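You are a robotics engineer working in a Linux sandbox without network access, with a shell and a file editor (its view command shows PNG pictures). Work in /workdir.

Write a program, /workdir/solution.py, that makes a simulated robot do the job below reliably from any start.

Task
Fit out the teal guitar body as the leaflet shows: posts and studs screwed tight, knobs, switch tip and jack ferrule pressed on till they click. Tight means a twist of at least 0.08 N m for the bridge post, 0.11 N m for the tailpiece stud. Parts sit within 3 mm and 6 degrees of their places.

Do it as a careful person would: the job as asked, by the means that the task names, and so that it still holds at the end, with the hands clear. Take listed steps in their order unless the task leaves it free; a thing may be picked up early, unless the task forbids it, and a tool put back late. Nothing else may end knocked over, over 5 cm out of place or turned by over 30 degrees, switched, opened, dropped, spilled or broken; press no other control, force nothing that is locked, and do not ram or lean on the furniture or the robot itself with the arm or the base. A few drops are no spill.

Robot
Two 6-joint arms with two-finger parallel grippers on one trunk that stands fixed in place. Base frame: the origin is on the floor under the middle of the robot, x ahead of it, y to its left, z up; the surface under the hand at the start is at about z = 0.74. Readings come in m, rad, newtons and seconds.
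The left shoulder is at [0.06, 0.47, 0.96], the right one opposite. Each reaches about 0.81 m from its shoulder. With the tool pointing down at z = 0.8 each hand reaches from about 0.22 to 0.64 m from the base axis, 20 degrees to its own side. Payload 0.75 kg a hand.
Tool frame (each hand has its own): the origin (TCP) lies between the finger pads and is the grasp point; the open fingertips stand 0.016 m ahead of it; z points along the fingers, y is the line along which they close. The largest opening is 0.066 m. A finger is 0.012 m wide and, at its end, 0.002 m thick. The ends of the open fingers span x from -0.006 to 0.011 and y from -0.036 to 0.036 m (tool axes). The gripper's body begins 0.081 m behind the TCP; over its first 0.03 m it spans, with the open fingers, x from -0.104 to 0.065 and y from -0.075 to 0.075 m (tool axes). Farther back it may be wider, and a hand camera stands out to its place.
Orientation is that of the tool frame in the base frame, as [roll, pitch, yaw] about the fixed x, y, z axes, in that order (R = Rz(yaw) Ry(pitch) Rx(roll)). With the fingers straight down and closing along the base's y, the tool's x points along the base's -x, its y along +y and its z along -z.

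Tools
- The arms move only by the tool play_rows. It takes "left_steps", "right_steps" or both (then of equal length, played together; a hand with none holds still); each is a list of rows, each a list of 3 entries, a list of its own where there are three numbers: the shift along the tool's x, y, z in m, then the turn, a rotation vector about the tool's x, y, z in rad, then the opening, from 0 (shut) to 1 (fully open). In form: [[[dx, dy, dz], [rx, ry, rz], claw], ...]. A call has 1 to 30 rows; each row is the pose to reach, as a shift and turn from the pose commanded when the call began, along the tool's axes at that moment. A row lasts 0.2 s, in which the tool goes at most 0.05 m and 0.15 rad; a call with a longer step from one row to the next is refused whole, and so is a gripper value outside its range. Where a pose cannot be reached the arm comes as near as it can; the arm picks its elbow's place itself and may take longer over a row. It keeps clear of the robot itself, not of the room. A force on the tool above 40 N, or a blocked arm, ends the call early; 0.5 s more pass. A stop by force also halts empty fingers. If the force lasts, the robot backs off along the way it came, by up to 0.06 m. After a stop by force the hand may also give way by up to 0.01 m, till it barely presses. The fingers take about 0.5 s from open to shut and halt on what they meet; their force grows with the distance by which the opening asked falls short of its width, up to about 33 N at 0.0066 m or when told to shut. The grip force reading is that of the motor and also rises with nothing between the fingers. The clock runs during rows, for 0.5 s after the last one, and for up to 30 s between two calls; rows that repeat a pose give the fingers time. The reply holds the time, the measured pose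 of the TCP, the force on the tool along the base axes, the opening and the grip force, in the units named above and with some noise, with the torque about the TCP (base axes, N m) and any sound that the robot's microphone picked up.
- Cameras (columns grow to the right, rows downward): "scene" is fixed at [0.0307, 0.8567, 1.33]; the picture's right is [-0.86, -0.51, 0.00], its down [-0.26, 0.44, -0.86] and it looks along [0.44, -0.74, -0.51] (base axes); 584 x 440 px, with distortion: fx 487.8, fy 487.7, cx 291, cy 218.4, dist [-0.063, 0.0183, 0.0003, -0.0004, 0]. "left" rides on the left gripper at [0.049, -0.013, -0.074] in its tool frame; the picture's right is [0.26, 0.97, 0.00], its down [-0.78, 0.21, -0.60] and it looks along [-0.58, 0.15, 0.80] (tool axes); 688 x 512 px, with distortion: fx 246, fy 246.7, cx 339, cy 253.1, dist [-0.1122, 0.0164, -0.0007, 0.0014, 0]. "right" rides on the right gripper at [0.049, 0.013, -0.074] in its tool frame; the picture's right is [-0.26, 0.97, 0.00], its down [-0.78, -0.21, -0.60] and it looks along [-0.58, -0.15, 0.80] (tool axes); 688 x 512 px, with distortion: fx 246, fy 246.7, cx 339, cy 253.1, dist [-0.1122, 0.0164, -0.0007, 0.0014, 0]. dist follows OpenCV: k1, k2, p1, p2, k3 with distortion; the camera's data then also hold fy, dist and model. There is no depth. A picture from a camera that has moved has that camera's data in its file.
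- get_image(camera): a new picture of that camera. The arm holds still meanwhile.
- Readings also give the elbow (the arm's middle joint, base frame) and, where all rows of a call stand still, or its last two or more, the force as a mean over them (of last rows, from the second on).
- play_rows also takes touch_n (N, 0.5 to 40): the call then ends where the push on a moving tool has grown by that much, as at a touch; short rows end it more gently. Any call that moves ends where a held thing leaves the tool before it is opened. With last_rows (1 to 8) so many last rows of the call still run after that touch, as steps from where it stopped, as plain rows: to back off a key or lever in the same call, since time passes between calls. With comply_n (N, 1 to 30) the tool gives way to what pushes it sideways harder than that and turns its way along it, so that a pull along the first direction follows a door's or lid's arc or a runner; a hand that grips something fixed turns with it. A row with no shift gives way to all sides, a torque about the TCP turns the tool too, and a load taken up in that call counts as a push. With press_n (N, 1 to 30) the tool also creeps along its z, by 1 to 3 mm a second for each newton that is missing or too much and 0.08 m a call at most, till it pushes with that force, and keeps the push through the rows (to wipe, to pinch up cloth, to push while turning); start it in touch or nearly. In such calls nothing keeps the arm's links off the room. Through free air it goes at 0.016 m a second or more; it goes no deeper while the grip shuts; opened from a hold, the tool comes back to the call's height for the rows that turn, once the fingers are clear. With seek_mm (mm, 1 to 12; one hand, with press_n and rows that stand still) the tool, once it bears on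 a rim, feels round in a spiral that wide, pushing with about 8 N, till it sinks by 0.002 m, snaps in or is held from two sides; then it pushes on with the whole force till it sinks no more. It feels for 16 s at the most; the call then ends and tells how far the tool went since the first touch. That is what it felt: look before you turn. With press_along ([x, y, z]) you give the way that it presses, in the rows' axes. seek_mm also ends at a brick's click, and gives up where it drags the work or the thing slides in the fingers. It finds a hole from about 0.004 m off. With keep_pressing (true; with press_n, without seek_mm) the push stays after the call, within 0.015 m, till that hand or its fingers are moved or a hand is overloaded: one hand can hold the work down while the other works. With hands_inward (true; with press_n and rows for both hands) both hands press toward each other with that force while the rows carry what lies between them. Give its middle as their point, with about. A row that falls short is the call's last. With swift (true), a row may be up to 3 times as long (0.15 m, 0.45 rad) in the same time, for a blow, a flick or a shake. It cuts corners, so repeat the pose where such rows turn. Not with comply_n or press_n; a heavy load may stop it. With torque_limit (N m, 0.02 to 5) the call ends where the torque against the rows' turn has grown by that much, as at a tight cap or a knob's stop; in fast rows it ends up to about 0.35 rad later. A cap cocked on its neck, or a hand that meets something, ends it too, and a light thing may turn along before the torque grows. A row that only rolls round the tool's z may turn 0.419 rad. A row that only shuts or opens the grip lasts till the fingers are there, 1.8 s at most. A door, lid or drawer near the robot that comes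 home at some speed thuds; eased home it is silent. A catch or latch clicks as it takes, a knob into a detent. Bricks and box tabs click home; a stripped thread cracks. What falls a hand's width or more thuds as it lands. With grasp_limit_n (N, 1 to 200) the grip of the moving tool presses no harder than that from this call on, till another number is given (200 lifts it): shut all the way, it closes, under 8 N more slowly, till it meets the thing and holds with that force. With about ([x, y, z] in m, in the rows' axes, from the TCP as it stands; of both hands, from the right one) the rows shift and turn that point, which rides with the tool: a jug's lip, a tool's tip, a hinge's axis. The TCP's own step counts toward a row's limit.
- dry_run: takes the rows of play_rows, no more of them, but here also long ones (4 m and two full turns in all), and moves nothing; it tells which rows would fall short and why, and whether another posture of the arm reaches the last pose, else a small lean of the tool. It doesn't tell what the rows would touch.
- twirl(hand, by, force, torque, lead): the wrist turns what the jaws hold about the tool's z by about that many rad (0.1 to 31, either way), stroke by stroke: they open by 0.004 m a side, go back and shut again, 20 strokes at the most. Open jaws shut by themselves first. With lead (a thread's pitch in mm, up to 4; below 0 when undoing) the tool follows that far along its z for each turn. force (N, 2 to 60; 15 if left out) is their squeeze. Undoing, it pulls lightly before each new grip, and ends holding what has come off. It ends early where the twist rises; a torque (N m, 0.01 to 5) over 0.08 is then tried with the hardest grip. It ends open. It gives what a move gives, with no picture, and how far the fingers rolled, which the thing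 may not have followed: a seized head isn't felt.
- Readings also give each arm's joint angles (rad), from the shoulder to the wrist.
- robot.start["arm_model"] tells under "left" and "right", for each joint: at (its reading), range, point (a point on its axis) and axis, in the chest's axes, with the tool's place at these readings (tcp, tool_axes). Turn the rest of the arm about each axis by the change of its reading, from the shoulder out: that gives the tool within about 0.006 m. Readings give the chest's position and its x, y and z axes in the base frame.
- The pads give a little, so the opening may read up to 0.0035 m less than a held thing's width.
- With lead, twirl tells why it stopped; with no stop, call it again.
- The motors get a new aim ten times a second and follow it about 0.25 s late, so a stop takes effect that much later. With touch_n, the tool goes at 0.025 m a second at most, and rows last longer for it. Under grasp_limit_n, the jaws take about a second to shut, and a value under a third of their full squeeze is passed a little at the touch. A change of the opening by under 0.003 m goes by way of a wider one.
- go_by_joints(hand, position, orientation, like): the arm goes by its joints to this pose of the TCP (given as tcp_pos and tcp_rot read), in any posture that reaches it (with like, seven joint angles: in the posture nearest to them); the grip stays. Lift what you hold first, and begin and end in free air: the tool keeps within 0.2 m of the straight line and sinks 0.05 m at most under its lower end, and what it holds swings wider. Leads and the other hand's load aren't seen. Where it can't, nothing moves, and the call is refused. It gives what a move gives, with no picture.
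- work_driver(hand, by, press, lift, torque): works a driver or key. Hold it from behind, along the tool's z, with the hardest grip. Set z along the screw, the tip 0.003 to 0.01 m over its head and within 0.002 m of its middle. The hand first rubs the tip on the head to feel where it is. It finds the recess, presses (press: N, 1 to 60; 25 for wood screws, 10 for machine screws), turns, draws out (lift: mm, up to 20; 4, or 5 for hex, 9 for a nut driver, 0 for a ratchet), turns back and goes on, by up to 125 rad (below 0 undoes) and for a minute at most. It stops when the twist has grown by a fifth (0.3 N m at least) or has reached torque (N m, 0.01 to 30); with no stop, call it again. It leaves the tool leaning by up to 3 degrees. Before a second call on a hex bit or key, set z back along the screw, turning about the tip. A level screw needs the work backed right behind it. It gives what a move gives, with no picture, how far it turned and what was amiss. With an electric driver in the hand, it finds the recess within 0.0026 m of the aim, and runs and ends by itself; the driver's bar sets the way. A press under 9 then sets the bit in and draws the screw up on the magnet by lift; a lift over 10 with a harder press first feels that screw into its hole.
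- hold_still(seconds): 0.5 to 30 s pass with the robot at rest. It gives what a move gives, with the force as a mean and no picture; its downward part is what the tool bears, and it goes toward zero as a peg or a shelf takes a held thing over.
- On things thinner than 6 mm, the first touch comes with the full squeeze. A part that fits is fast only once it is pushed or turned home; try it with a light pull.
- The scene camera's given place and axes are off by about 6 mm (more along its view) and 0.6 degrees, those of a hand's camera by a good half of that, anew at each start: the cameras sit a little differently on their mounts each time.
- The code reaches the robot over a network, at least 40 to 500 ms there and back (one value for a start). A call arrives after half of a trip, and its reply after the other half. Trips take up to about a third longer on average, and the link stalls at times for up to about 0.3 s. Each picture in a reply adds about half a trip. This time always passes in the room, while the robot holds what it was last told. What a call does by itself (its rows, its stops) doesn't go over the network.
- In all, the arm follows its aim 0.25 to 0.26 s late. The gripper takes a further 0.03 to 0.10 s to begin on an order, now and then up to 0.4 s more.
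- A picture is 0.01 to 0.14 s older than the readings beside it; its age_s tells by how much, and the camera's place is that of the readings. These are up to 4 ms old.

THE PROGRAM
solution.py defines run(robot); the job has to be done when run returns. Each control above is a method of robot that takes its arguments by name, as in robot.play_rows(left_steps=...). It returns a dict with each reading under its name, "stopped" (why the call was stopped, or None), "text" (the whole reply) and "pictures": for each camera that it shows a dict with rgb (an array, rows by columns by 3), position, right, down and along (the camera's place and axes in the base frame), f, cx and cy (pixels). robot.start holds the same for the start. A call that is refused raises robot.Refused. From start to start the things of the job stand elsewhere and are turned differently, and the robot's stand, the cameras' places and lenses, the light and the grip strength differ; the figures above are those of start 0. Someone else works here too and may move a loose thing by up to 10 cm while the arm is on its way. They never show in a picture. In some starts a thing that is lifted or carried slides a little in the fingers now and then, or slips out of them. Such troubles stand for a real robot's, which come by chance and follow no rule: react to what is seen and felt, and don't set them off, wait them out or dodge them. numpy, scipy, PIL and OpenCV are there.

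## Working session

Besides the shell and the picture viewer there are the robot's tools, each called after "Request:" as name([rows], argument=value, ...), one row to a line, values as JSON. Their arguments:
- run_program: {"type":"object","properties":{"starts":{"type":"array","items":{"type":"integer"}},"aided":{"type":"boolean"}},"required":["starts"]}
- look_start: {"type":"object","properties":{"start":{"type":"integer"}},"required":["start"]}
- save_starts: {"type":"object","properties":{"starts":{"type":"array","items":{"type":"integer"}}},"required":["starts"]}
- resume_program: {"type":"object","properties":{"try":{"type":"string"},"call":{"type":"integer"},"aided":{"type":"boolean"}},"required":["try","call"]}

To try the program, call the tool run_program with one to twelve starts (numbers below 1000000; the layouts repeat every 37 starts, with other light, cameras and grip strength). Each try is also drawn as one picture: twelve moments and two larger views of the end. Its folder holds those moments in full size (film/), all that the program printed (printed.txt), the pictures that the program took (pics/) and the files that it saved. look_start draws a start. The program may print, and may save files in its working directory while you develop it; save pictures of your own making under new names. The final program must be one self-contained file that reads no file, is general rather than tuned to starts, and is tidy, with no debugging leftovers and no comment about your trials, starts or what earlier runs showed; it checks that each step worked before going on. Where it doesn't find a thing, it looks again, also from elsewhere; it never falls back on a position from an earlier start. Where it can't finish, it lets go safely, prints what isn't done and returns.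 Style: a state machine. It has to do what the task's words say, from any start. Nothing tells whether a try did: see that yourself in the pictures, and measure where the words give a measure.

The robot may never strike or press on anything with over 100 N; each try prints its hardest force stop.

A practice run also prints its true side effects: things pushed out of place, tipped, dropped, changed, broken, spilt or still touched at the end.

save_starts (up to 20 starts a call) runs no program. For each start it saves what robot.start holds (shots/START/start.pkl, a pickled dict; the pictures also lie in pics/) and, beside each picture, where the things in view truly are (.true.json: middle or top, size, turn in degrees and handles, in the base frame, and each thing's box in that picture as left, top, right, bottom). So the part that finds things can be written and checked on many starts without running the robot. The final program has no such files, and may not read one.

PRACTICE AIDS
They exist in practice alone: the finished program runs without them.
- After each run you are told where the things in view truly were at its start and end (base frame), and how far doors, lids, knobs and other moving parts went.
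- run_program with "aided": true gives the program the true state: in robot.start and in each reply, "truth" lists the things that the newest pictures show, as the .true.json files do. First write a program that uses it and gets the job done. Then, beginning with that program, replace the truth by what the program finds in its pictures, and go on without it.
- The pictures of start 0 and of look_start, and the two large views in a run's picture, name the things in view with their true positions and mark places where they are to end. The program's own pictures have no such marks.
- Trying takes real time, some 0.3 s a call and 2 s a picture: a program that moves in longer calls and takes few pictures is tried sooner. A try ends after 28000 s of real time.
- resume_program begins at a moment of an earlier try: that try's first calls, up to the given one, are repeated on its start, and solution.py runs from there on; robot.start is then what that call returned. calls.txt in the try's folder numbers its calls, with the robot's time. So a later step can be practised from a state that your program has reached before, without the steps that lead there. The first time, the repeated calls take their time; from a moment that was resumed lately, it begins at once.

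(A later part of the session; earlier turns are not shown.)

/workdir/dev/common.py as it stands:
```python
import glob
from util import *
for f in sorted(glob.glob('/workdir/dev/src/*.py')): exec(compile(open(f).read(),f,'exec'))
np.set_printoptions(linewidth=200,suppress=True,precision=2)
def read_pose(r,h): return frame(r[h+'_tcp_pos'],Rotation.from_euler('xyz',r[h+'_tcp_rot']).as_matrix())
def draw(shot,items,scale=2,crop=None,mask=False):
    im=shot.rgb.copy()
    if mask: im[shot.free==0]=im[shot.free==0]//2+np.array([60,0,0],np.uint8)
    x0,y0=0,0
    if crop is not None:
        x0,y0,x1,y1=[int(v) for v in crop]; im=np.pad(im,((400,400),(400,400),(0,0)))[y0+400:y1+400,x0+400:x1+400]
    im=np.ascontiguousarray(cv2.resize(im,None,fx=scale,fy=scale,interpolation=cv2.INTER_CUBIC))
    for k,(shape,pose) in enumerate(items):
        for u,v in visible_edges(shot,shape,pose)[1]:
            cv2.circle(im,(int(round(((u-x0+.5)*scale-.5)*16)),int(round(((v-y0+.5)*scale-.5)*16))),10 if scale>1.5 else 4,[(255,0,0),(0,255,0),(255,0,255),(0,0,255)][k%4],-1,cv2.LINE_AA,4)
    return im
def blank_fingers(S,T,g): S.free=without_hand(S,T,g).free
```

```bash
cd /workdir/dev; grep -v 'cal#\|travel\|APPROACH\|TAKE\|SET_DOWN' ../runs/024_start17/out.txt | cut -c1-120 | awk '/^EXP/{print; next} /settled/{print last; print; next} /sink/{last=$0; next} {print}' | head -130
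```

```text
EXP 7.5 0
   fit#692 0.95 [ 0.7 -0.3 -0.3 -0.   0.  -0. ]
    sink[0.2] [-0.1 -0.3  3.3  0.2] F [ -8 -13  11]
    settled#702 True
    gap 30.1 6.7
   fit#705 0.79 [-5.5 -0.3 -0.1  0.5 -2.2 -1.8]
   inspect True [ 5.6 -0.3 -0.1 -0.4 -2.3  1.7]
EXP 7.5 12
   fit#714 0.98 [-0.3 -0.3  0.3 -0.   0.   0. ]
    sink[0.2] [-0.4  0.6  2.4  0.1] F [-1 -1  9]
    settled#720 True
    gap 30.1 7.5
   fit#723 0.93 [-0.1 -0.2 -0.6 -1.5  0.2 -0.3]
   inspect True [-0.9 -0.2  0.   0.  -0.   0.6]
EXP 7.5 -12
   fit#731 0.96 [ 1.2  1.6  0.6  0.1 -0.  -0. ]
    sink[0.2] [0.5 0.8 1.5 0.2] F [ 5  7 10]
    settled#738 True
    gap 30.1 8.3
   fit#741 0.74 [ 0.5  0.5 -1.6  3.4 -1.9  0.1]
   inspect True [-1.4 -0.   0.1  0.   0.1 -0.1]
EXP 7.5 20
   fit#749 0.98 [ 0.4  0.6 -0.8 -0.  -0.  -0. ]
    sink[0.2] [0.6 0.2 2.9 0.2] F [-2 -6  9]
    settled#755 True
    gap 30.1 6.4
   fit#758 0.97 [-0.   0.  -0.  -0.2  1.1 -0.1]
   inspect True [-1.6 -0.3 -0.1  0.  -0.1  0.9]
EXP 7.5 -20
   fit#766 0.95 [ 0.6  0.6 -0.1  0.  -0.1 -0. ]
    sink[0.2] [ 0.6  1.1  2.6 -0. ] F [-4 -5  7]
    settled#773 True
    gap 30.1 6.8
   fit#776 0.73 [-0.4 -0.4 -0.3  2.8 -1.9  0.2]
   inspect True [-0.2 -0.3 -0.1  0.  -0.1 -0.9]
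EXP 7.5 4
   fit#784 0.95 [-0.1 -1.  -0.2  0.   0.  -0. ]
    sink[0.2] [ -5.8 -11.7   3.2  -0.3] F [ -7 -11  11]
    settled#796 False
    gap 22.1 6.5
EXP 5 0
   fit#801 0.95 [-0.5 -6.3  0.4 -0.   0.1  0.2]
    sink[0.2] [-0.4 -0.7  3.2 -0.1] F [ -5 -10  11]
    settled#812 True
    gap 30.1 5.4
   fit#815 0.22 [-0.9 -0.4 -0.3 -0.1  4.9  0.1]
   inspect False [0. 0. 0. 0. 0. 0.]
EXP 5 12
   fit#824 0.24 [ 0.3 -5.3 -0.9  0.1  0.1 -2.7]
Traceback (most recent call last):
  File "solution.py", line 2340, in run
    job.bench.readings.update({k: v for k, v in robot.start.items() if k != 'pictures'}); resumed(job)
                                                                                          ~~~~~~~^^^^^
  File "solution.py", line 2367, in resumed
    raise SystemError
SystemError

calls 824 pics 14 sim 1481 wall 241 cpu 11 mem 182 left [12, 13, 14, 15, 16, 17]
```

```bash
cd /workdir/dev; sed -n '1,32p;/^EXP 7.5 4/,$p' ../runs/024_start17/out.txt | cut -c1-120 | head -100; python3 v.py 024_start17 692,705,784,801,815,824 2 3 150
```

```text
EXP 7.5 0
 APPROACH #690 t1294
    travel#691 [ 8.8 14.1  0.8] gap 57.0
   cal#692 [ 0.5 -0.1  0.4]
   fit#692 0.95 [ 0.7 -0.3 -0.3 -0.   0.  -0. ]
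 TAKE #692 t1298
    sink[9.] [ -7.8 -11.9   9.9  -0. ] F [-2 -4  1]
    sink[4.] [-2.7 -4.2  3.1  0.1] F [ 5 10  9]
    sink[0.2] [-1.9 -2.8  3.2  0.1] F [ -8 -13   6]
    sink[0.2] [-1.7 -2.7  3.2  0.2] F [-5 -8  7]
    sink[0.2] [-1.6 -2.   3.4  0.1] F [ 2  4 12]
    sink[0.2] [-1.  -1.5  3.5 -0.2] F [ 2  6 13]
    sink[0.2] [-0.1 -1.   3.5 -0.2] F [ -8 -12  10]
    sink[0.2] [ 0.1 -0.6  3.5 -0.2] F [ -7 -12  12]
    sink[0.2] [ 0.2 -0.6  3.5 -0.2] F [ -6 -12  12]
    sink[0.2] [-0.1 -0.3  3.3  0.2] F [ -8 -13  11]
    settled#702 True
    gap 30.1 6.7
    travel#704 [ 0.9  4.1 -0.1] gap 30.1
   cal#705 [ 0.  -0.3 -0.3]
   fit#705 0.79 [-5.5 -0.3 -0.1  0.5 -2.2 -1.8]
   inspect True [ 5.6 -0.3 -0.1 -0.4 -2.3  1.7]
 SET_DOWN #705 t1312
    sink[5.] [-1.3 -2.4  2.7 -0.2] F [ -6 -12   1]
    sink[2.] [ 0.5 -1.5  2.2 -0.2] F [ -6 -12   1]
    sink[-0.7] [2.  1.  0.7 0. ] F [-4 -7  2]
    sink[-1.7] [ 1.5  1.  -0.2  0.2] F [-4 -8  3]
EXP 7.5 12
 APPROACH #712 t1321
    travel#713 [ 0.5 -1.3 -1.9] gap 57.0
   cal#714 [-0.3 -0.  -0.1]
   fit#714 0.98 [-0.3 -0.3  0.3 -0.   0.   0. ]
EXP 7.5 4
 APPROACH #782 t1419
    travel#783 [16.5 26.4  1.5] gap 57.0
   cal#784 [ 0.1 -0.2  0.3]
   fit#784 0.95 [-0.1 -1.  -0.2  0.   0.  -0. ]
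 TAKE #784 t1423
    sink[9.] [-15.7 -24.5   7.    0. ] F [ -7 -13   1]
    sink[4.] [ -7.2 -15.4   3.8   0.1] F [ -7 -13   1]
    sink[0.2] [ -6.7 -14.9   3.7   0.1] F [-3 -6  7]
    sink[0.2] [ -6.1 -13.8   3.3   0. ] F [ -8 -12   5]
    sink[0.2] [ -6.  -13.6   3.2   0. ] F [ 3  7 11]
    sink[0.2] [ -6.  -13.6   3.2   0.2] F [-2 -1 10]
    sink[0.2] [ -6.  -12.6   3.2   0.2] F [ 1  2 10]
    sink[0.2] [ -6.  -12.2   3.1   0.1] F [ 0  1 12]
    sink[0.2] [ -5.8 -11.7   3.2  -0.3] F [ 2  2 12]
    sink[0.2] [ -5.8 -11.7   3.2  -0.3] F [ 1  3 12]
    sink[0.2] [ -5.8 -11.7   3.2  -0.3] F [ 2  2 13]
    sink[0.2] [ -5.8 -11.7   3.2  -0.3] F [ -7 -11  11]
    settled#796 False
    gap 22.1 6.5
EXP 5 0
 APPROACH #799 t1444
    travel#800 [ 9.5 18.6  2.2] gap 57.0
   cal#801 [-0.4 -0.1  0. ]
   fit#801 0.95 [-0.5 -6.3  0.4 -0.   0.1  0.2]
 TAKE #801 t1446
    travel#802 [ 9.3 13.5  1.7] gap 43.8
    sink[9.] [ -8.1 -12.3  10.6   0.2] F [1 2 2]
    sink[4.] [-3.2 -4.6  2.7  0.1] F [4 8 8]
    sink[0.2] [-2.  -3.3  2.9 -0.2] F [ 4  8 11]
    sink[0.2] [-1.9 -3.3  3.  -0.1] F [ -7 -10   7]
    sink[0.2] [-1.7 -3.   3.  -0.1] F [ -6 -12   8]
    sink[0.2] [-1.6 -2.9  3.  -0.1] F [ -7 -11   8]
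    sink[0.2] [-0.8 -1.2  3.2  0.1] F [ 2  6 12]
    sink[0.2] [-0.9 -1.1  3.2  0.3] F [ 2  6 14]
    sink[0.2] [-0.4 -0.8  3.3 -0.1] F [ -7 -13  12]
    sink[0.2] [-0.4 -0.7  3.2 -0.1] F [ -5 -10  11]
    settled#812 True
    gap 30.1 5.4
    travel#814 [1.7 4.3 1.4] gap 0.0
   cal#815 [0.  0.1 0.3]
   fit#815 0.22 [-0.9 -0.4 -0.3 -0.1  4.9  0.1]
   inspect False [0. 0. 0. 0. 0. 0.]
 SET_DOWN #815 t1467
    sink[5.] [ 0.2 -0.7  7.2  0.2] F [1 0 3]
    sink[2.] [ 0.4 -0.6  0.5 -0.3] F [ 6 10  8]
    sink[-0.7] [0.5 0.  0.7 0. ] F [ 1 -2  4]
    sink[-1.7] [1.  1.7 0.5 0. ] F [ -7 -12   5]
EXP 5 12
 APPROACH #822 t1476
    travel#823 [ 0.2 -1.3 -1. ] gap 57.0
   cal#824 [-0.2  0.   0.2]
   fit#824 0.24 [ 0.3 -5.3 -0.9  0.1  0.1 -2.7]
Traceback (most recent call last):
  File "solution.py", line 2340, in run
    job.bench.readings.update({k: v for k, v in robot.start.items() if k != 'pictures'}); resumed(job)
                                                                                          ~~~~~~~^^^^^
  File "solution.py", line 2367, in resumed
    raise SystemError
SystemError

calls 824 pics 14 sim 1481 wall 241 cpu 11 mem 182 left [12, 13, 14, 15, 16, 17]
```

View /tmp/a.png

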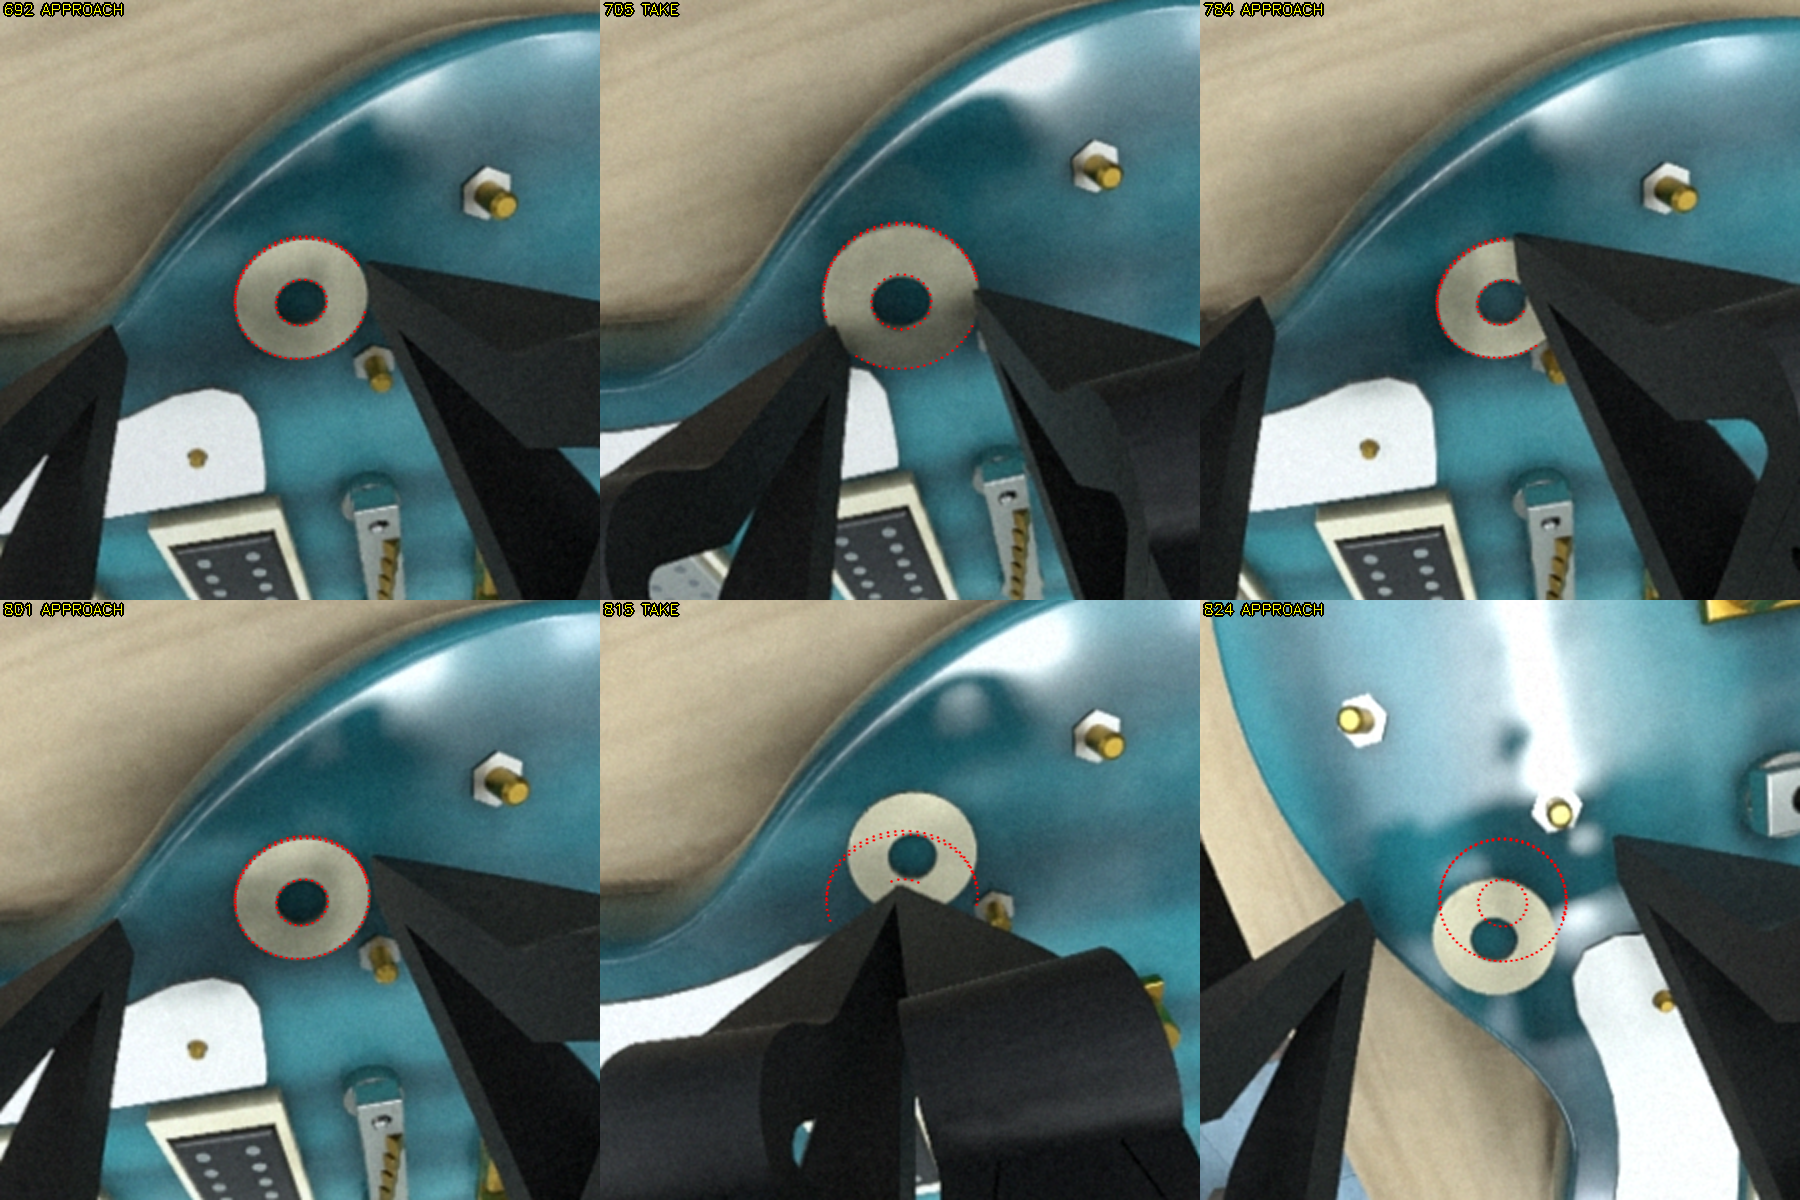

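```bash
cd /workdir/dev && wc -l src/*.py && cat build.py
```

```text
   161 src/a_kin.py
   311 src/b_vis.py
   187 src/c_body.py
   338 src/d_parts.py
   253 src/e_arm.py
   195 src/f_bench.py
   181 src/g_plan.py
   614 src/h_job.py
  2240 total
import sys,glob,pickle,base64
# usage: build.py [extra.py ...] [run:call]   |  build.py final
src=''.join(open(f).read() for f in sorted(glob.glob('/workdir/dev/src/*.py')))
if sys.argv[1:]!=['final']:
    src+=open('/workdir/dev/devlog.py').read()
    for a in sys.argv[1:]:
        if ':' in a:
            r,c=a.split(':'); S=pickle.load(open(f'/workdir/runs/{r}/snaps.pkl','rb')); print('resume at',S[int(c)][0])
            src+='RESUME = %r\n'%base64.b64encode(pickle.dumps((int(c),*S[int(c)])))
        else: src+=open(a).read()
open('/workdir/solution.py','w').write(src); compile(src,'solution.py','exec')
```

```bash
cd /workdir/dev && cat src/h_job.py
```

```text
# ---------------------------------------------------------------- a part in the hand

class Load:
    """A part and the hand that holds it, or is about to, on the way down to a target.

    The target is a pose of the part in the body's frame, the hold its pose in the tool's frame.
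    Heights are those of the part's base over the target, in mm.
    """

    def __init__(self, bench, arm, part, hold):
        self.bench, self.arm, self.part, self.hold = bench, arm, part, hold
        self.target, self.way = np.eye(4), UP
        self.offset, self.anchor, self.gap = np.zeros(6), np.zeros(3), 0.0

    def lost(self):
        self.part.pose = self.arm.pose @ self.hold
        return self.arm.gap < max(1.5 * MM, min(self.gap - 6 * MM, 0.6 * self.gap))

    def goal(self, height):
        return shifted(self.bench.body @ self.target @ inverse(self.hold), self.way * height * MM)

    def error(self):
        """The twist from the target to the part's base, with the level shift taken from the way down."""
        twist = -self.arm.miss(self.goal(0), self.hold[:3, 3])
        twist[:2] -= self.way[:2] * twist[2]
        return twist

    def height(self):
        return self.error()[2] / MM

    def off_centre(self):
        """How far the part's ends lie beside their places, in mm."""
        error, kind = self.error(), self.part.kind
        return (norm(error[:2]) + abs(error[5]) * kind.radius * 0.8 * bool(kind.period)) / MM

    def overhang(self):
        """How many mm the fingertips reach below the part's base."""
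        return -apply(inverse(self.hold), hand_points(self.arm.gap))[:, 2].min() / MM

    def sway(self, tool):
        """The lean that leaves the wrist over its anchor. The big joints stick, so the wrist does the fine work."""
        shift = self.anchor - self.arm.linkage.wrist(tool)
        return np.cross(UP, shift - self.way * shift[2]) / 0.22

    def head_for(self, target):
        self.target, self.offset = target, np.zeros(6)
        self.anchor = self.arm.linkage.wrist(self.goal(0))

    def hover(self, height, relief, points, margin):
        self.head_for(self.target)
        return self.arm.travel(self.goal(height), relief, points, margin)

    def command(self, height, push=0.0, aside=0.0):
        base = apply(self.goal(height), self.hold[:3, 3])
        twist = self.offset + aside
        twist[3:5] = self.sway(twisted(self.goal(height), twist, base))[:2]
        return self.arm.aim(twisted(self.goal(height), twist, base), push)

    def sink(self, height, push=0.0):
        return self.arm.slide(self.command(height, push), step=4 * MM)

    def line_up(self, *heights):
        for height in heights:
            self.sink(height)
            self.offset -= (self.error() - np.eye(6)[2] * height * MM) * (0.7, 0.7, 0.5, 0, 0, 0.7)
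            self.offset = np.clip(self.offset, -0.008, 0.008)

    def settle(self, height, level, low, high):
        """Comes to rest within so many mm beside, below and above a height, or as near as it can."""
        for slack in np.arange(1, 2, 0.1):
            if self.height() < height - low * slack:
                self.arm.rise(9 * MM, 6 * MM)
            self.line_up(*(height + above for above in (9, 4) if self.height() > height + above + 2))
            self.line_up(height + (high - low) / 2 + 0.3)
            bearing = self.arm.reading("contact_force")[2]
            highest = high * slack + 1.5 * (bearing > 7)
            if self.off_centre() < level * slack and -low * slack < self.height() - height < highest:
                return True
            if bearing > 16:
                self.offset[2] = 0
                self.sink(self.height() + 0.5)
                break
        return False

    def stir(self, top, bottom, radius, push):
        """Bears down while the aim goes round a small circle, beginning on the shoulder's side."""
        x, y, _ = -self.arm.linkage.wrist(self.arm.pose)
        kind, count = self.part.kind, max(6, int(4 * radius))
        circle = np.zeros((count + 1, 6))
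        circle[:-1, :3] = around(radius * MM, count) @ rot_z(np.arctan2(y, x) - 2).T
        circle[:-1, 5] = bool(kind.period) * 0.3 * radius * MM / kind.radius * np.sin(np.arange(count) * np.pi / 2)
        heights = np.maximum(top + (bottom - top) * np.arange(1, count + 2) / 5, bottom)
        self.arm.slide(*(self.command(height, push, aside) for height, aside in zip(heights, circle)))

    def feel_in(self, top, bottom):
        """Feels for the seat in growing circles; tells whether the part has sunk to the bottom height."""
        for n, radius in enumerate((1.1, 1.9, 2.7, 3.5)):
            self.stir(bottom if n else top, bottom - 0.5, radius, min(1 + n, 3))
            if self.height() < bottom:
                return True
            self.offset -= 0.4 * self.error() * (1, 1, 0, 0, 0, 1)
        return False

    def work_down(self, bottom, slack):
        """Lets a part that has found its seat slide down; tells whether it has come near the bottom."""
        stalls = 0
        while not self.arm.clicked and self.height() > bottom + 0.5 and stalls < (1 if self.height() < bottom + slack else 3):
            before = self.height()
            self.stir(before, max(before - 5, bottom - 0.3), 1.1 + 0.9 * stalls, 2.5 + stalls)
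            stalls += self.height() > before - 0.7
            self.offset -= 0.4 * self.error() * (1, 1, 0, 0, 0, 1)
        return self.arm.clicked or self.height() < bottom + slack and self.off_centre() < 3

    def inspect(self):
        """Looks how the part lies in the fingers; tells whether it was seen there."""
        arm, kind = self.arm, self.part.kind
        self.part.pose = arm.pose @ self.hold
        shot = self.bench.look(arm)
        tool, pinch = arm.pose, apply(arm.pose, PAD_END)
        firm = looseness((1.5, 0.3, 0.15), (0.2, 0.2, 1.5), tool[:3, :3])
        fit = fit_shape([shot], kind.shape, tool @ self.hold, firm, pivot=pinch)
        slipped = search_shape([shot], kind.shape, fit.pose, looseness((2.5, 0.5, 2.5), (0.7, 7, 2), tool[:3, :3]),
                               0.85 * kind.support, 40, pinch)
        change = twist_between(fit.pose, slipped.pose)
        if slipped.support > fit.support + 0.05 and (norm(change[:3]) > 3 * MM or norm(change[3:]) > 0.04):
            fit = slipped
        if fit.support > 0.55 * kind.support:
            self.hold, self.part.pose = inverse(tool) @ fit.pose, fit.pose
        return fit.support > 0.55 * kind.support

    def let_go(self, bearing=0.0):
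        arm, kind = self.arm, self.part.kind
        self.part.pose = tidied(kind, arm.pose @ self.hold)
        arm.slide(arm.aim(arm.pose, sinking=bearing))
        arm.grip(max(arm.gap, 0 if kind.period else 2 * kind.radius - MM) + SPARE)
        arm.rise(30 * MM, 8 * MM, way_out(arm.pose))


class Screw(Load):
    """A screw that stands in its bushing, and the hand that turns it by rolling its wrist."""

    BRISK, STEADY, SLOW = 0.41, 0.1, 0.025      # rad in a row

    def __init__(self, bench, part):
        self.thread, self.home, seat = part.step.thread, part.step.home, bench.body @ part.step.seat()
        self.level, self.opening = (part.pose - bench.body)[2, 3] / MM, self.thread.grip.width * MM + 8 * MM
        self.angle_left = 2 * np.pi * (self.level - self.home) / self.thread.pitch
        self.stalls = self.slips = 0    # how often it has stopped a hard stroke, and let one slip
        pinch = apply(seat, np.array(self.thread.grip.point) * MM)
        arm, tool = bench.reach(pinch)
        tool = tool @ frame(-FINGERTIP * UP)
        rolls = np.arange(-2.7, 2.71, 0.05)
        tools = np.array([tool @ spun(roll) for roll in rolls - arm.joints(tool)[5]])
        points, relief = hand_points(self.opening), bench.relief(but=part)
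        dips = pinch[2] - (tools[:, 2, :3] @ points.T + tools[:, 2, 3:]).min(1)
        fine = (dips < max(2.2 * MM, dips.min() + 1.9 * MM)) & (relief.cost(points, tools) < Route.HOPELESS)
        runs = np.flatnonzero(np.diff(np.r_[0, fine, 0])).reshape(-1, 2)
        first, last = max(runs, key=np.ptp, default=(40, 68))
        super().__init__(bench, arm, part, inverse(tools[first]) @ seat)
        self.target, self.on_axis = part.step.seat(0), self.hold
        self.span, self.dip = rolls[last - 1] - rolls[first], dips[first:last].max() / MM

    def centre(self):
        """Puts the open fingers round the screw, with the arm's weight off them."""
        if self.off_centre() > 1.5 or not -1.0 < self.height() - self.level < 1.6:
            self.settle(self.level, 1.0, 0.6, 1.4)
            self.sink(self.level, -3)

    def stroke(self, angle, pace, squeeze, torque):
        """Turns the screw by an angle, or till it resists with the torque; tells whether it did.

        Only a plain roll can be brisk, but its axis runs near the edge of the pads, which would walk off
        a tight screw. A slow stroke therefore turns about the line from the wrist to the middle of the pads.
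        """
        arm, brisk = self.arm, pace == self.BRISK
        slant = 0 if brisk else FINGER_OFFSET / (arm.linkage.HAND + FINGERTIP)
        self.hold, axis = twisted(self.on_axis, np.eye(6)[4] * slant, -arm.linkage.HAND * UP), rot_y(slant) @ UP
        self.centre()
        start = arm.joints()[5]
        stop = arm.roll(min(angle, self.span), axis, 0, pace, grasp_limit_n=squeeze, torque_limit=torque)
        turned, self.gap = arm.joints()[5] - start, arm.gap
        if not self.gripped():
            return False
        self.angle_left -= turned
        self.level = self.home + max(0, self.angle_left) / (2 * np.pi) * self.thread.pitch
        self.part.pose = self.bench.body @ self.part.step.seat(self.level)
        if self.height() - self.dip < self.home - 1.5:
            arm.grip(self.opening, grasp_limit_n=200)
            arm.rise(6 * MM, 6 * MM)
        arm.roll(-turned, axis, self.opening, max(pace, 0.145), grasp_limit_n=200)
        return "torque" in stop

    def gripped(self):
        return abs(self.gap / MM - self.thread.grip.width) < 5

    def near_home(self):
        return self.angle_left < 4.5

    def tight(self):
        """Even a hard grip slips only at more than the due twist."""
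        return 3 * self.stalls + 2 * self.slips > 4


# ---------------------------------------------------------------- the job

class State(Enum):
    SURVEY = auto()
    NEXT_STEP = auto()
    SEARCH = auto()
    SCRUTINISE = auto()
    PLAN = auto()
    APPROACH = auto()
    TAKE = auto()
    CARRY = auto()
    SET_DOWN = auto()
    INSERT = auto()
    PRESS = auto()
    PUSH_HOME = auto()
    REACH_SCREW = auto()
    RUN_DOWN = auto()
    TIGHTEN = auto()
    VERIFY = auto()
    WITHDRAW = auto()
    END = auto()


class Job:
    """The state machine. Each state is the method of its name, which returns the next state."""

    MOST_GRASPS, MOST_INSERTIONS, MOST_FASTENINGS = 16, 4, 4
    AREAS = np.array(list(product((0.32, 0.46, 0.6), (-0.47, -0.24, 0, 0.26, 0.52))))

    def __init__(self, robot):
        self.robot, self.bench = robot, Bench(robot)
        self.arm = self.bench.arms[1]
        self.step = self.part = self.route = self.grasp = self.load = None
        self.areas, self.suspects, self.fumbles = [], [], []
        self.grasps, self.insertions, self.fastenings = Counter(), 0, 0

    def run(self, state=State.SURVEY):
        while state is not State.END:
            try:
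                state = getattr(self, state.name.lower())()
            except self.robot.Refused as refusal:
                print(f"The robot refused a move: {refusal}")
                state = State.END if state is State.WITHDRAW else State.WITHDRAW
        for step in self.steps_left():
            print(f"Not done: the {step.kind.name}.")

    def steps_left(self):
        return [step for step in LEAFLET if not any(part.step is step and part.fast for part in self.bench.parts)]

    def park(self, arm):
        if arm.pose[2, 3] < FACE + 70 * MM:
            arm.rise(FACE + 90 * MM - arm.pose[2, 3], 40 * MM)
        arm.swing(arm.over((0.32, 0.38 * arm.side, 0.94)))

    def use(self, arm):
        if self.arm is not arm:
            self.park(self.arm)
        self.arm = arm

    def view(self, point, yaw=None, lean=0.0, **options):
        self.arm.swing(self.arm.over(point, yaw, lean))
        self.arm.call("hold_still", seconds=0.5)
        return self.bench.look(self.arm, **options)

    def view_of(self, spot, height, yaw=None):
        """A shot from over a spot and clear of everything, with the hand leaning as far as the reach demands."""
        arm, point = self.arm, spot + height * UP
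        lean = np.clip((norm((point - arm.linkage.shoulder)[:2]) - 0.56) / arm.linkage.HAND, 0, 0.7)
        overlap = self.bench.relief().overlap(hand_points(arm.opening), arm.over(point, yaw, lean)[None])[0]
        point = point + UP * max(0, overlap + 15 * MM)
        arm.rise(max(0, min(point[2], FACE + 90 * MM) - arm.pose[2, 3]), 30 * MM)
        return self.view(point, yaw, lean)

    def calibrate(self, arm):
        """Finds the hand's camera and the arm's errors; returns the shots of the body."""
        side = arm.side
        for x, y in ((0.5, 0.4), (0.42, 0.25), (0.56, 0.5)):
            arm.swing(arm.over((x, y * side, 0.92)))
            if arm.find_mount():
                break
        for x, y in ((0.36, 0.11), (0.4, 0.06), (0.36, 0.2)):
            arm.swing(arm.over((x, 0.03 + y * side, 0.98)))
            if self.bench.find_body(arm):
                y = np.clip((self.bench.body[1, 3] - 0.05) * side + 0.08, 0.05, 0.3) * side
                return [self.view(point, yaw * side, reaches=(9, 6, 4, 3, 2, 1.5))
                        for point, yaw in (((0.44, y, 0.93), -1.5), ((0.42, y, 0.9), 0.6))]
        return []

    def survey(self):
        """Each arm in turn finds the body, and then the parts on its side."""
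        bench, overview = self.bench, []
        for arm in bench.arms:
            self.use(arm)
            body_shots = self.calibrate(arm)
            if not body_shots:
                print("The guitar body was not found.")
                return State.WITHDRAW
            shots = [self.view((x, 0.36 * arm.side, 0.94), lean=lean)
                     for x, lean in ((0.32, 0), (0.44, 0), (0.56, 0), (0.65, 0.35))]
            overview += body_shots + shots[2:]
            shots = [shot.without([apply(bench.body, BODY.rim * MM)], 1) for shot in shots + body_shots]
            patch = Patch((0.22, min(0, 0.66 * arm.side)), (0.82, max(0.05, 0.72 * arm.side)))
            for kinds in bench.SIDES[arm.name]:
                bench.gather(shots, patch, kinds)
                if GUARD in kinds and not bench.missing(GUARD):
                    bench.fixtures += TRAY.solids(bench.parts[-1].pose)
        bench.add_leaflet(overview)
        return State.NEXT_STEP

    def next_step(self):
        """Takes the steps in their order. Both screws of a pair are put in before either is turned."""
        steps = self.steps_left()
< truncated lines 316-320 >
....fastenings = seated.get(self.step), 0
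        if not self.part:
            return State.PLAN
        return State.REACH_SCREW if self.step.thread else self.miss_part()

    def search_from(self, spot):
        self.areas = [spot, *sorted(self.AREAS, key=lambda area: norm(area - spot))]
        return State.SEARCH

    def miss_part(self):
        """Forgets a part that is not, or may not be, as it was."""
        self.bench.parts.remove(self.part)
        return self.search_from(self.part.middle[:2])

    def note_mishap(self):
        """The tailpiece lies loose till its studs are in, so it has to be checked again after a mishap with one."""
        for part in self.bench.parts:
            if part.kind is TAILPIECE and self.step.kind is STUD:
                part.fast = False

    def get_over(self, spot):
        """Opens and lifts the hand, and changes to the other one if the spot is on its side."""
        self.arm.opening = FULL_GAP
        self.arm.rise(max(0, FACE + 90 * MM - self.arm.pose[2, 3]), 30 * MM)
        if spot[1] * self.arm.side < -0.03:
            self.use(self.bench.arms[int(spot[1] < 0)])
            self.arm.grip(FULL_GAP)

    def search(self):
        """Looks for the step's part in the next area."""
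        if not self.areas:
            print(f"No {self.step.kind.name} was found.")
            return State.WITHDRAW
        spot = self.areas.pop(0)
        self.get_over(spot)
        shots = [self.view_of((np.clip(spot[0], 0.3, 0.6) + dx, spot[1] + dy, TABLE), 0.18)
                 for dx, dy in ((-0.01, -0.05), (-0.02, 0.05), (0.07, 0.05), (0.08, -0.05))]
        self.suspects = self.bench.suspects(shots, Patch(spot - 0.18, spot + 0.18), self.step.kind)
        return State.SCRUTINISE if self.suspects else State.SEARCH

    def scrutinise(self):
        """Looks at the likeliest suspect from close by and from three sides, to tell which way up it lies."""
        bench, kind = self.bench, self.step.kind
        part = Part(kind, tidied(kind, self.suspects[0].pose), sure=True)
        near = [norm(apply(fit.pose, kind.middle) - part.middle) < kind.radius + 10 * MM for fit in self.suspects]
        guesses = [fit.pose for fit, close in zip(self.suspects, near) if close][:25]
        guesses += [part.pose @ twisted(np.eye(4), np.eye(6)[4] * np.radians(turn), kind.middle) for turn in range(0, 360, 30)]
        self.suspects = [fit for fit, close in zip(self.suspects, near) if not close][:10]
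        bench.parts.append(part)
        self.get_over(part.middle)
        shots = [self.view_of(part.middle, height, yaw) for height, yaw in ((0.11, None), (0.06, -1.3), (0.06, 1.3))]
        bench.parts.remove(part)
        fits = bench.weigh(shots, kind, guesses, 3.6)
        if not fits:
            return State.SCRUTINISE if self.suspects else State.SEARCH
        bench.parts.append(replace(part, pose=tidied(kind, fits[0].pose)))
        return State.PLAN

    def plan(self):
        """Chooses a part for the step, the arm and the grasp."""
        if self.steps_left()[0].kind is not self.step.kind:
            return State.NEXT_STEP
        loose = [part for part in self.bench.parts if part.kind is self.step.kind and not part.step]
        if not loose:
            left = any(self.step.kind in kinds for kinds in Bench.SIDES["left"])
            return self.search_from(np.array([0.46, 0.4 if left else -0.35]))
        self.part = min(loose, key=lambda part: apart(part.pose, self.bench.body @ self.step.seat()))
        if self.part.sure and self.step.standing(inverse(self.bench.body) @ self.part.pose) < self.step.leeway:
            self.part.sure = False
            return State.VERIFY
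        self.route = Route(self.bench, self.part, self.step)
        arm, self.grasp, cost = self.route.first_grasp(self.fumbles)
        self.grasps[self.step] += 1
        if self.grasps[self.step] > self.MOST_GRASPS or cost == np.inf:
            print(f"The {self.step.kind.name} could not be brought to its place.")
            return State.WITHDRAW
        self.load = Load(self.bench, arm, self.part, inverse(self.grasp.tool))
        self.use(arm)
        return State.APPROACH

    def approach(self):
        """Brings the open hand over the part and looks whether it is still there."""
        self.arm.opening = min(FULL_GAP, self.grasp.width + 24 * MM)
        self.hover_over_part()
        return State.TAKE if self.bench.confirm(self.bench.look(self.arm), self.part) else self.miss_part()

    def hover_over_part(self):
        load, part = self.load, self.part
        load.target = inverse(self.bench.body) @ part.pose
        load.way = way_out(load.goal(0))
        clearance = part.top - apply(load.goal(0), hand_points(self.arm.opening))[:, 2].min()
        load.hover(clearance / MM + 16, self.bench.relief(), hand_points(self.arm.opening), 22 * MM)

    def take(self):
        arm, load, part, width = self.arm, self.load, self.part, self.grasp.width
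        arm.opening = min(FULL_GAP, width + SPARE)
        load.target = inverse(self.bench.body) @ part.pose
        if norm(load.sway(load.goal(0))) > 0.012:
            self.hover_over_part()
        settled = load.settle(0, 1.0, 1.3, 1.1)
        planned, load.hold = load.hold, inverse(arm.pose) @ part.pose
        arm.grip(0, grasp_limit_n=part.kind.squeeze)
        load.gap, self.insertions = arm.gap, 0
        if abs(arm.gap + MM - width) > (3 if self.grasp.seats else 8) * MM or arm.gap < 3 * MM:
            self.fumbles.append(part.pose @ inverse(planned))
            if part.sure and settled and arm.gap < 3 * MM and self.grasps[self.step] > 3:
                self.bench.decoys.append(copy(part))
            arm.grip(width + SPARE)
            arm.rise(40 * MM, way=load.way)
            return self.miss_part()
        load.way, part.sure = UP, False
        load.hold[1, 3] -= apply(load.hold @ inverse(planned), PAD_END)[1] + self.grasp.aside
        if part.kind is TAILPIECE and any(other.kind is STUD and other.step for other in self.bench.parts):
            load.head_for(min(self.step.seat(0) @ part.kind.turns, key=lambda seat: norm(seat - load.target)))
            return State.INSERT     # it hangs on one stud, and is slid back rather than lifted
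        return State.CARRY

    def carry(self):
        """Brings the part over its seat or a place to set it down, and looks at it there."""
        arm, load, route, step = self.arm, self.load, self.route, self.step
        for _ in range(3):
            start = arm.pose
            place, pose = route.destination(arm, load.hold, self.grasp.seats and self.insertions < self.MOST_INSERTIONS)
            seating = place is route.seat
            load.target = (step.seat(0) if seating else inverse(self.bench.body) @ place.pose) @ pose
            points = apply(load.hold, step.kind.cloud)
            clear = route.relief.depths(points, load.goal(0)[None])[0, 0] / MM + 7
            points, margin = np.r_[points, hand_points(arm.gap)], 14 * MM + 0.3 * step.kind.radius
            arrived = load.hover(max(clear, 9 + seating * step.entry), route.relief, points, margin)
            back = (start - arm.pose)[:3, 3]
            if load.lost():
                self.note_mishap()
                self.part.pose = shifted(self.part.pose, back * min(1, 0.08 / (norm(back) + MM)))
                return self.miss_part()
            if not arrived and norm(back[:2]) < 30 * MM:    # it is caught where it was taken
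                arm.slide(arm.aim(shifted(arm.pose, back * UP)), step=5 * MM)
                load.let_go()
                return self.miss_part()
            load.inspect()
            if norm(load.sway(load.goal(0))) < 0.015 and load.off_centre() < 6:
                break
        return State.INSERT if seating else State.SET_DOWN

    def set_down(self):
        """Sets the part down for a new grip. One that can't be held upright is left to topple."""
        load, part = self.load, self.part
        load.line_up(5, 2)
        for height in (-0.7, -1.7, -3):
            load.sink(height)
            if load.height() < 0.7:
                break
        height = load.height()
        load.let_go()
        part.pose = shifted(part.pose, -UP * height * MM)
        return State.PLAN if tilt_of(part.pose) < 0.1 else self.miss_part()

    def insert(self):
        load, step = self.load, self.step
        self.insertions, self.arm.clicked = self.insertions + 1, False
        load.line_up(step.entry + 5, step.entry + 2)
        if step.fixing is Fixing.LAID:
            for _ in range(8):
                load.sink(-0.5, 0.5)
                if load.off_centre() < 0.6:
                    break
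                load.offset -= 0.6 * load.error() * (1, 1, 0, 0, 0, 1)
            entered = load.off_centre() < 0.6
        else:
            bottom = max(step.thread.start if step.thread else step.home, load.overhang())
            slack = {Fixing.SCREWED: -0.28 * bottom, Fixing.GUIDED: 2.5, Fixing.PRESSED: 4.5}[step.fixing]
            patience = 0.7 + 0.3 * self.insertions
            entered = (load.feel_in(step.entry, max(step.entry - 2.2 / patience ** 2, bottom + 0.7))
                       and load.work_down(bottom, slack * patience))
        if not entered:
            self.note_mishap()
        if not entered and not load.lost():
            self.arm.rise((step.entry + 12 - load.height()) * MM, 6 * MM)
            return State.CARRY
        return State.PRESS if step.fixing is Fixing.PRESSED and not load.lost() else self.leave_in_seat()

    def leave_in_seat(self):
        step = self.step
        self.load.let_go(bearing=0.5 * (step.fixing is Fixing.PRESSED))
        self.part.pose = self.bench.body @ step.seat(step.thread and step.thread.start)
        self.part.fast = step.fixing is Fixing.PRESSED and self.arm.clicked
        return State.VERIFY

    def press(self):
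        """Presses the part on as it is held, no harder than the fingers can bear. It may click before it is quite home."""
        for push in (6, 9, 12):
            if not self.arm.clicked or self.load.height() > self.step.home + push / 12:
                self.load.sink(self.load.height() - 0.5, push)
        return self.leave_in_seat()

    def push_home(self):
        """Presses on the part's top with the shut fingertips till it clicks."""
        step, seat = self.step, self.bench.body @ self.step.seat()
        arm, tool = self.bench.reach(apply(seat, step.kind.height * UP))
        self.use(arm)
        self.load = load = Load(self.bench, arm, self.part, frame(PAD_END) @ inverse(tool) @ seat)
        load.target, arm.clicked = step.seat(0), self.part.fast
        arm.grip(0)
        load.hover(step.home + 14, self.bench.relief(), hand_points(0), 10 * MM)
        load.line_up(step.home + 8, step.home + 5)
        for push in (2, 7, 12, 18, 24):
            if not arm.clicked or push < 15:
                load.sink(min(load.height(), step.home) - 0.5, push)
        arm.rise(30 * MM)
        self.part.fast = arm.clicked
        return State.VERIFY

    def reach_screw(self):
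        self.load = screw = Screw(self.bench, self.part)
        self.use(screw.arm)
        screw.arm.opening = screw.opening
        screw.hover(screw.level + 24, self.bench.relief(), hand_points(screw.opening), 16 * MM)
        self.bench.look(screw.arm)
        return State.RUN_DOWN

    def run_down(self):
        """One stroke with a light grip: long and brisk while the screw is surely far from home."""
        screw = self.load
        if screw.near_home() or self.fastenings > 1:
            resisted = screw.stroke(1.7, Screw.STEADY, 21, 0.07)
        else:
            resisted = screw.stroke(screw.angle_left - 3.2, Screw.BRISK, 13, 0.07)
        if not screw.gripped():
            return self.leave_screw()
        return State.TIGHTEN if resisted or screw.angle_left < -9 else State.RUN_DOWN

    def tighten(self):
        """One slow stroke with a hard grip, which stalls where the screw resists with more than its due twist."""
        screw, due = self.load, self.step.thread.torque
        stalled = screw.stroke(0.6, Screw.SLOW, 300 * due, due + 0.045 - 0.0125 * screw.slips)
        screw.stalls += stalled
        screw.slips += not stalled and screw.gripped() and screw.near_home()
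        if screw.tight() or not screw.gripped():
            return self.leave_screw()
        return State.TIGHTEN if stalled else State.RUN_DOWN

    def leave_screw(self):
        self.arm.grip(self.arm.gap + 4 * MM, grasp_limit_n=200)
        self.arm.rise(30 * MM)
        self.part.fast = self.load.tight()
        if self.part.fast:
            self.part.pose = self.bench.body @ self.step.seat()
        return State.VERIFY

    def verify(self):
        """Looks whether the part sits in its place, if need be from three sides."""
        arm, bench, part, step, kind = self.arm, self.bench, self.part, self.step, self.step.kind
        arm.grip(kind.grips[0].width * MM + 26 * MM)
        bench.calibration.loosen_body(1 * MM)
        shots = [bench.look(arm)]
        for turn in (-1.2, 1.2, None):
            fit = bench.examine(shots, part)
            standing = step.standing(inverse(bench.body) @ fit.pose)
            if fit.support > (0.72 if turn else 0.55) * kind.support and standing < step.leeway:
                if step.thread and abs(fit.pose - part.pose)[2, 3] > 3 * MM:
                    part.pose, part.fast = bench.body @ step.seat(step.home + max(standing, 0)), False
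                return self.fasten(standing)
            if turn:
                shots.append(self.view_of(part.middle, 0.06, turn))
        part.step, part.fast = None, False
        self.note_mishap()
        if fit.support < 0.95 * kind.support:
            return self.miss_part()
        part.pose = tidied(kind, fit.pose)
        return State.PLAN

    def fasten(self, standing):
        """Goes on from a part that sits in its seat, so many mm over its home."""
        part, step = self.part, self.step
        newly, part.step, self.fastenings = part.step is None, step, self.fastenings + 1
        part.fast = part.fast or step.fixing in (Fixing.LAID, Fixing.GUIDED)
        proud = newly and step.fixing is Fixing.PRESSED and standing > 3
        if part.fast and not proud or newly and step.thread:
            return State.NEXT_STEP
        if self.fastenings > self.MOST_FASTENINGS:
            print(f"The {step.kind.name} is in its place but could not be made fast.")
            return State.WITHDRAW
        return State.REACH_SCREW if step.thread else State.PUSH_HOME

    def withdraw(self):
        """Lowers what the hand may still hold till it rests, lets go and gets clear."""
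        arm = self.arm
        if arm.opening < MM and arm.gap > 3 * MM:
            arm.slide(shifted(arm.command, UP * (TABLE - arm.pose[2, 3])), step=5 * MM, touch_n=5)
            arm.grip(arm.gap + SPARE)
        self.park(arm)
        return State.END


def run(robot):
    Job(robot).run()
```

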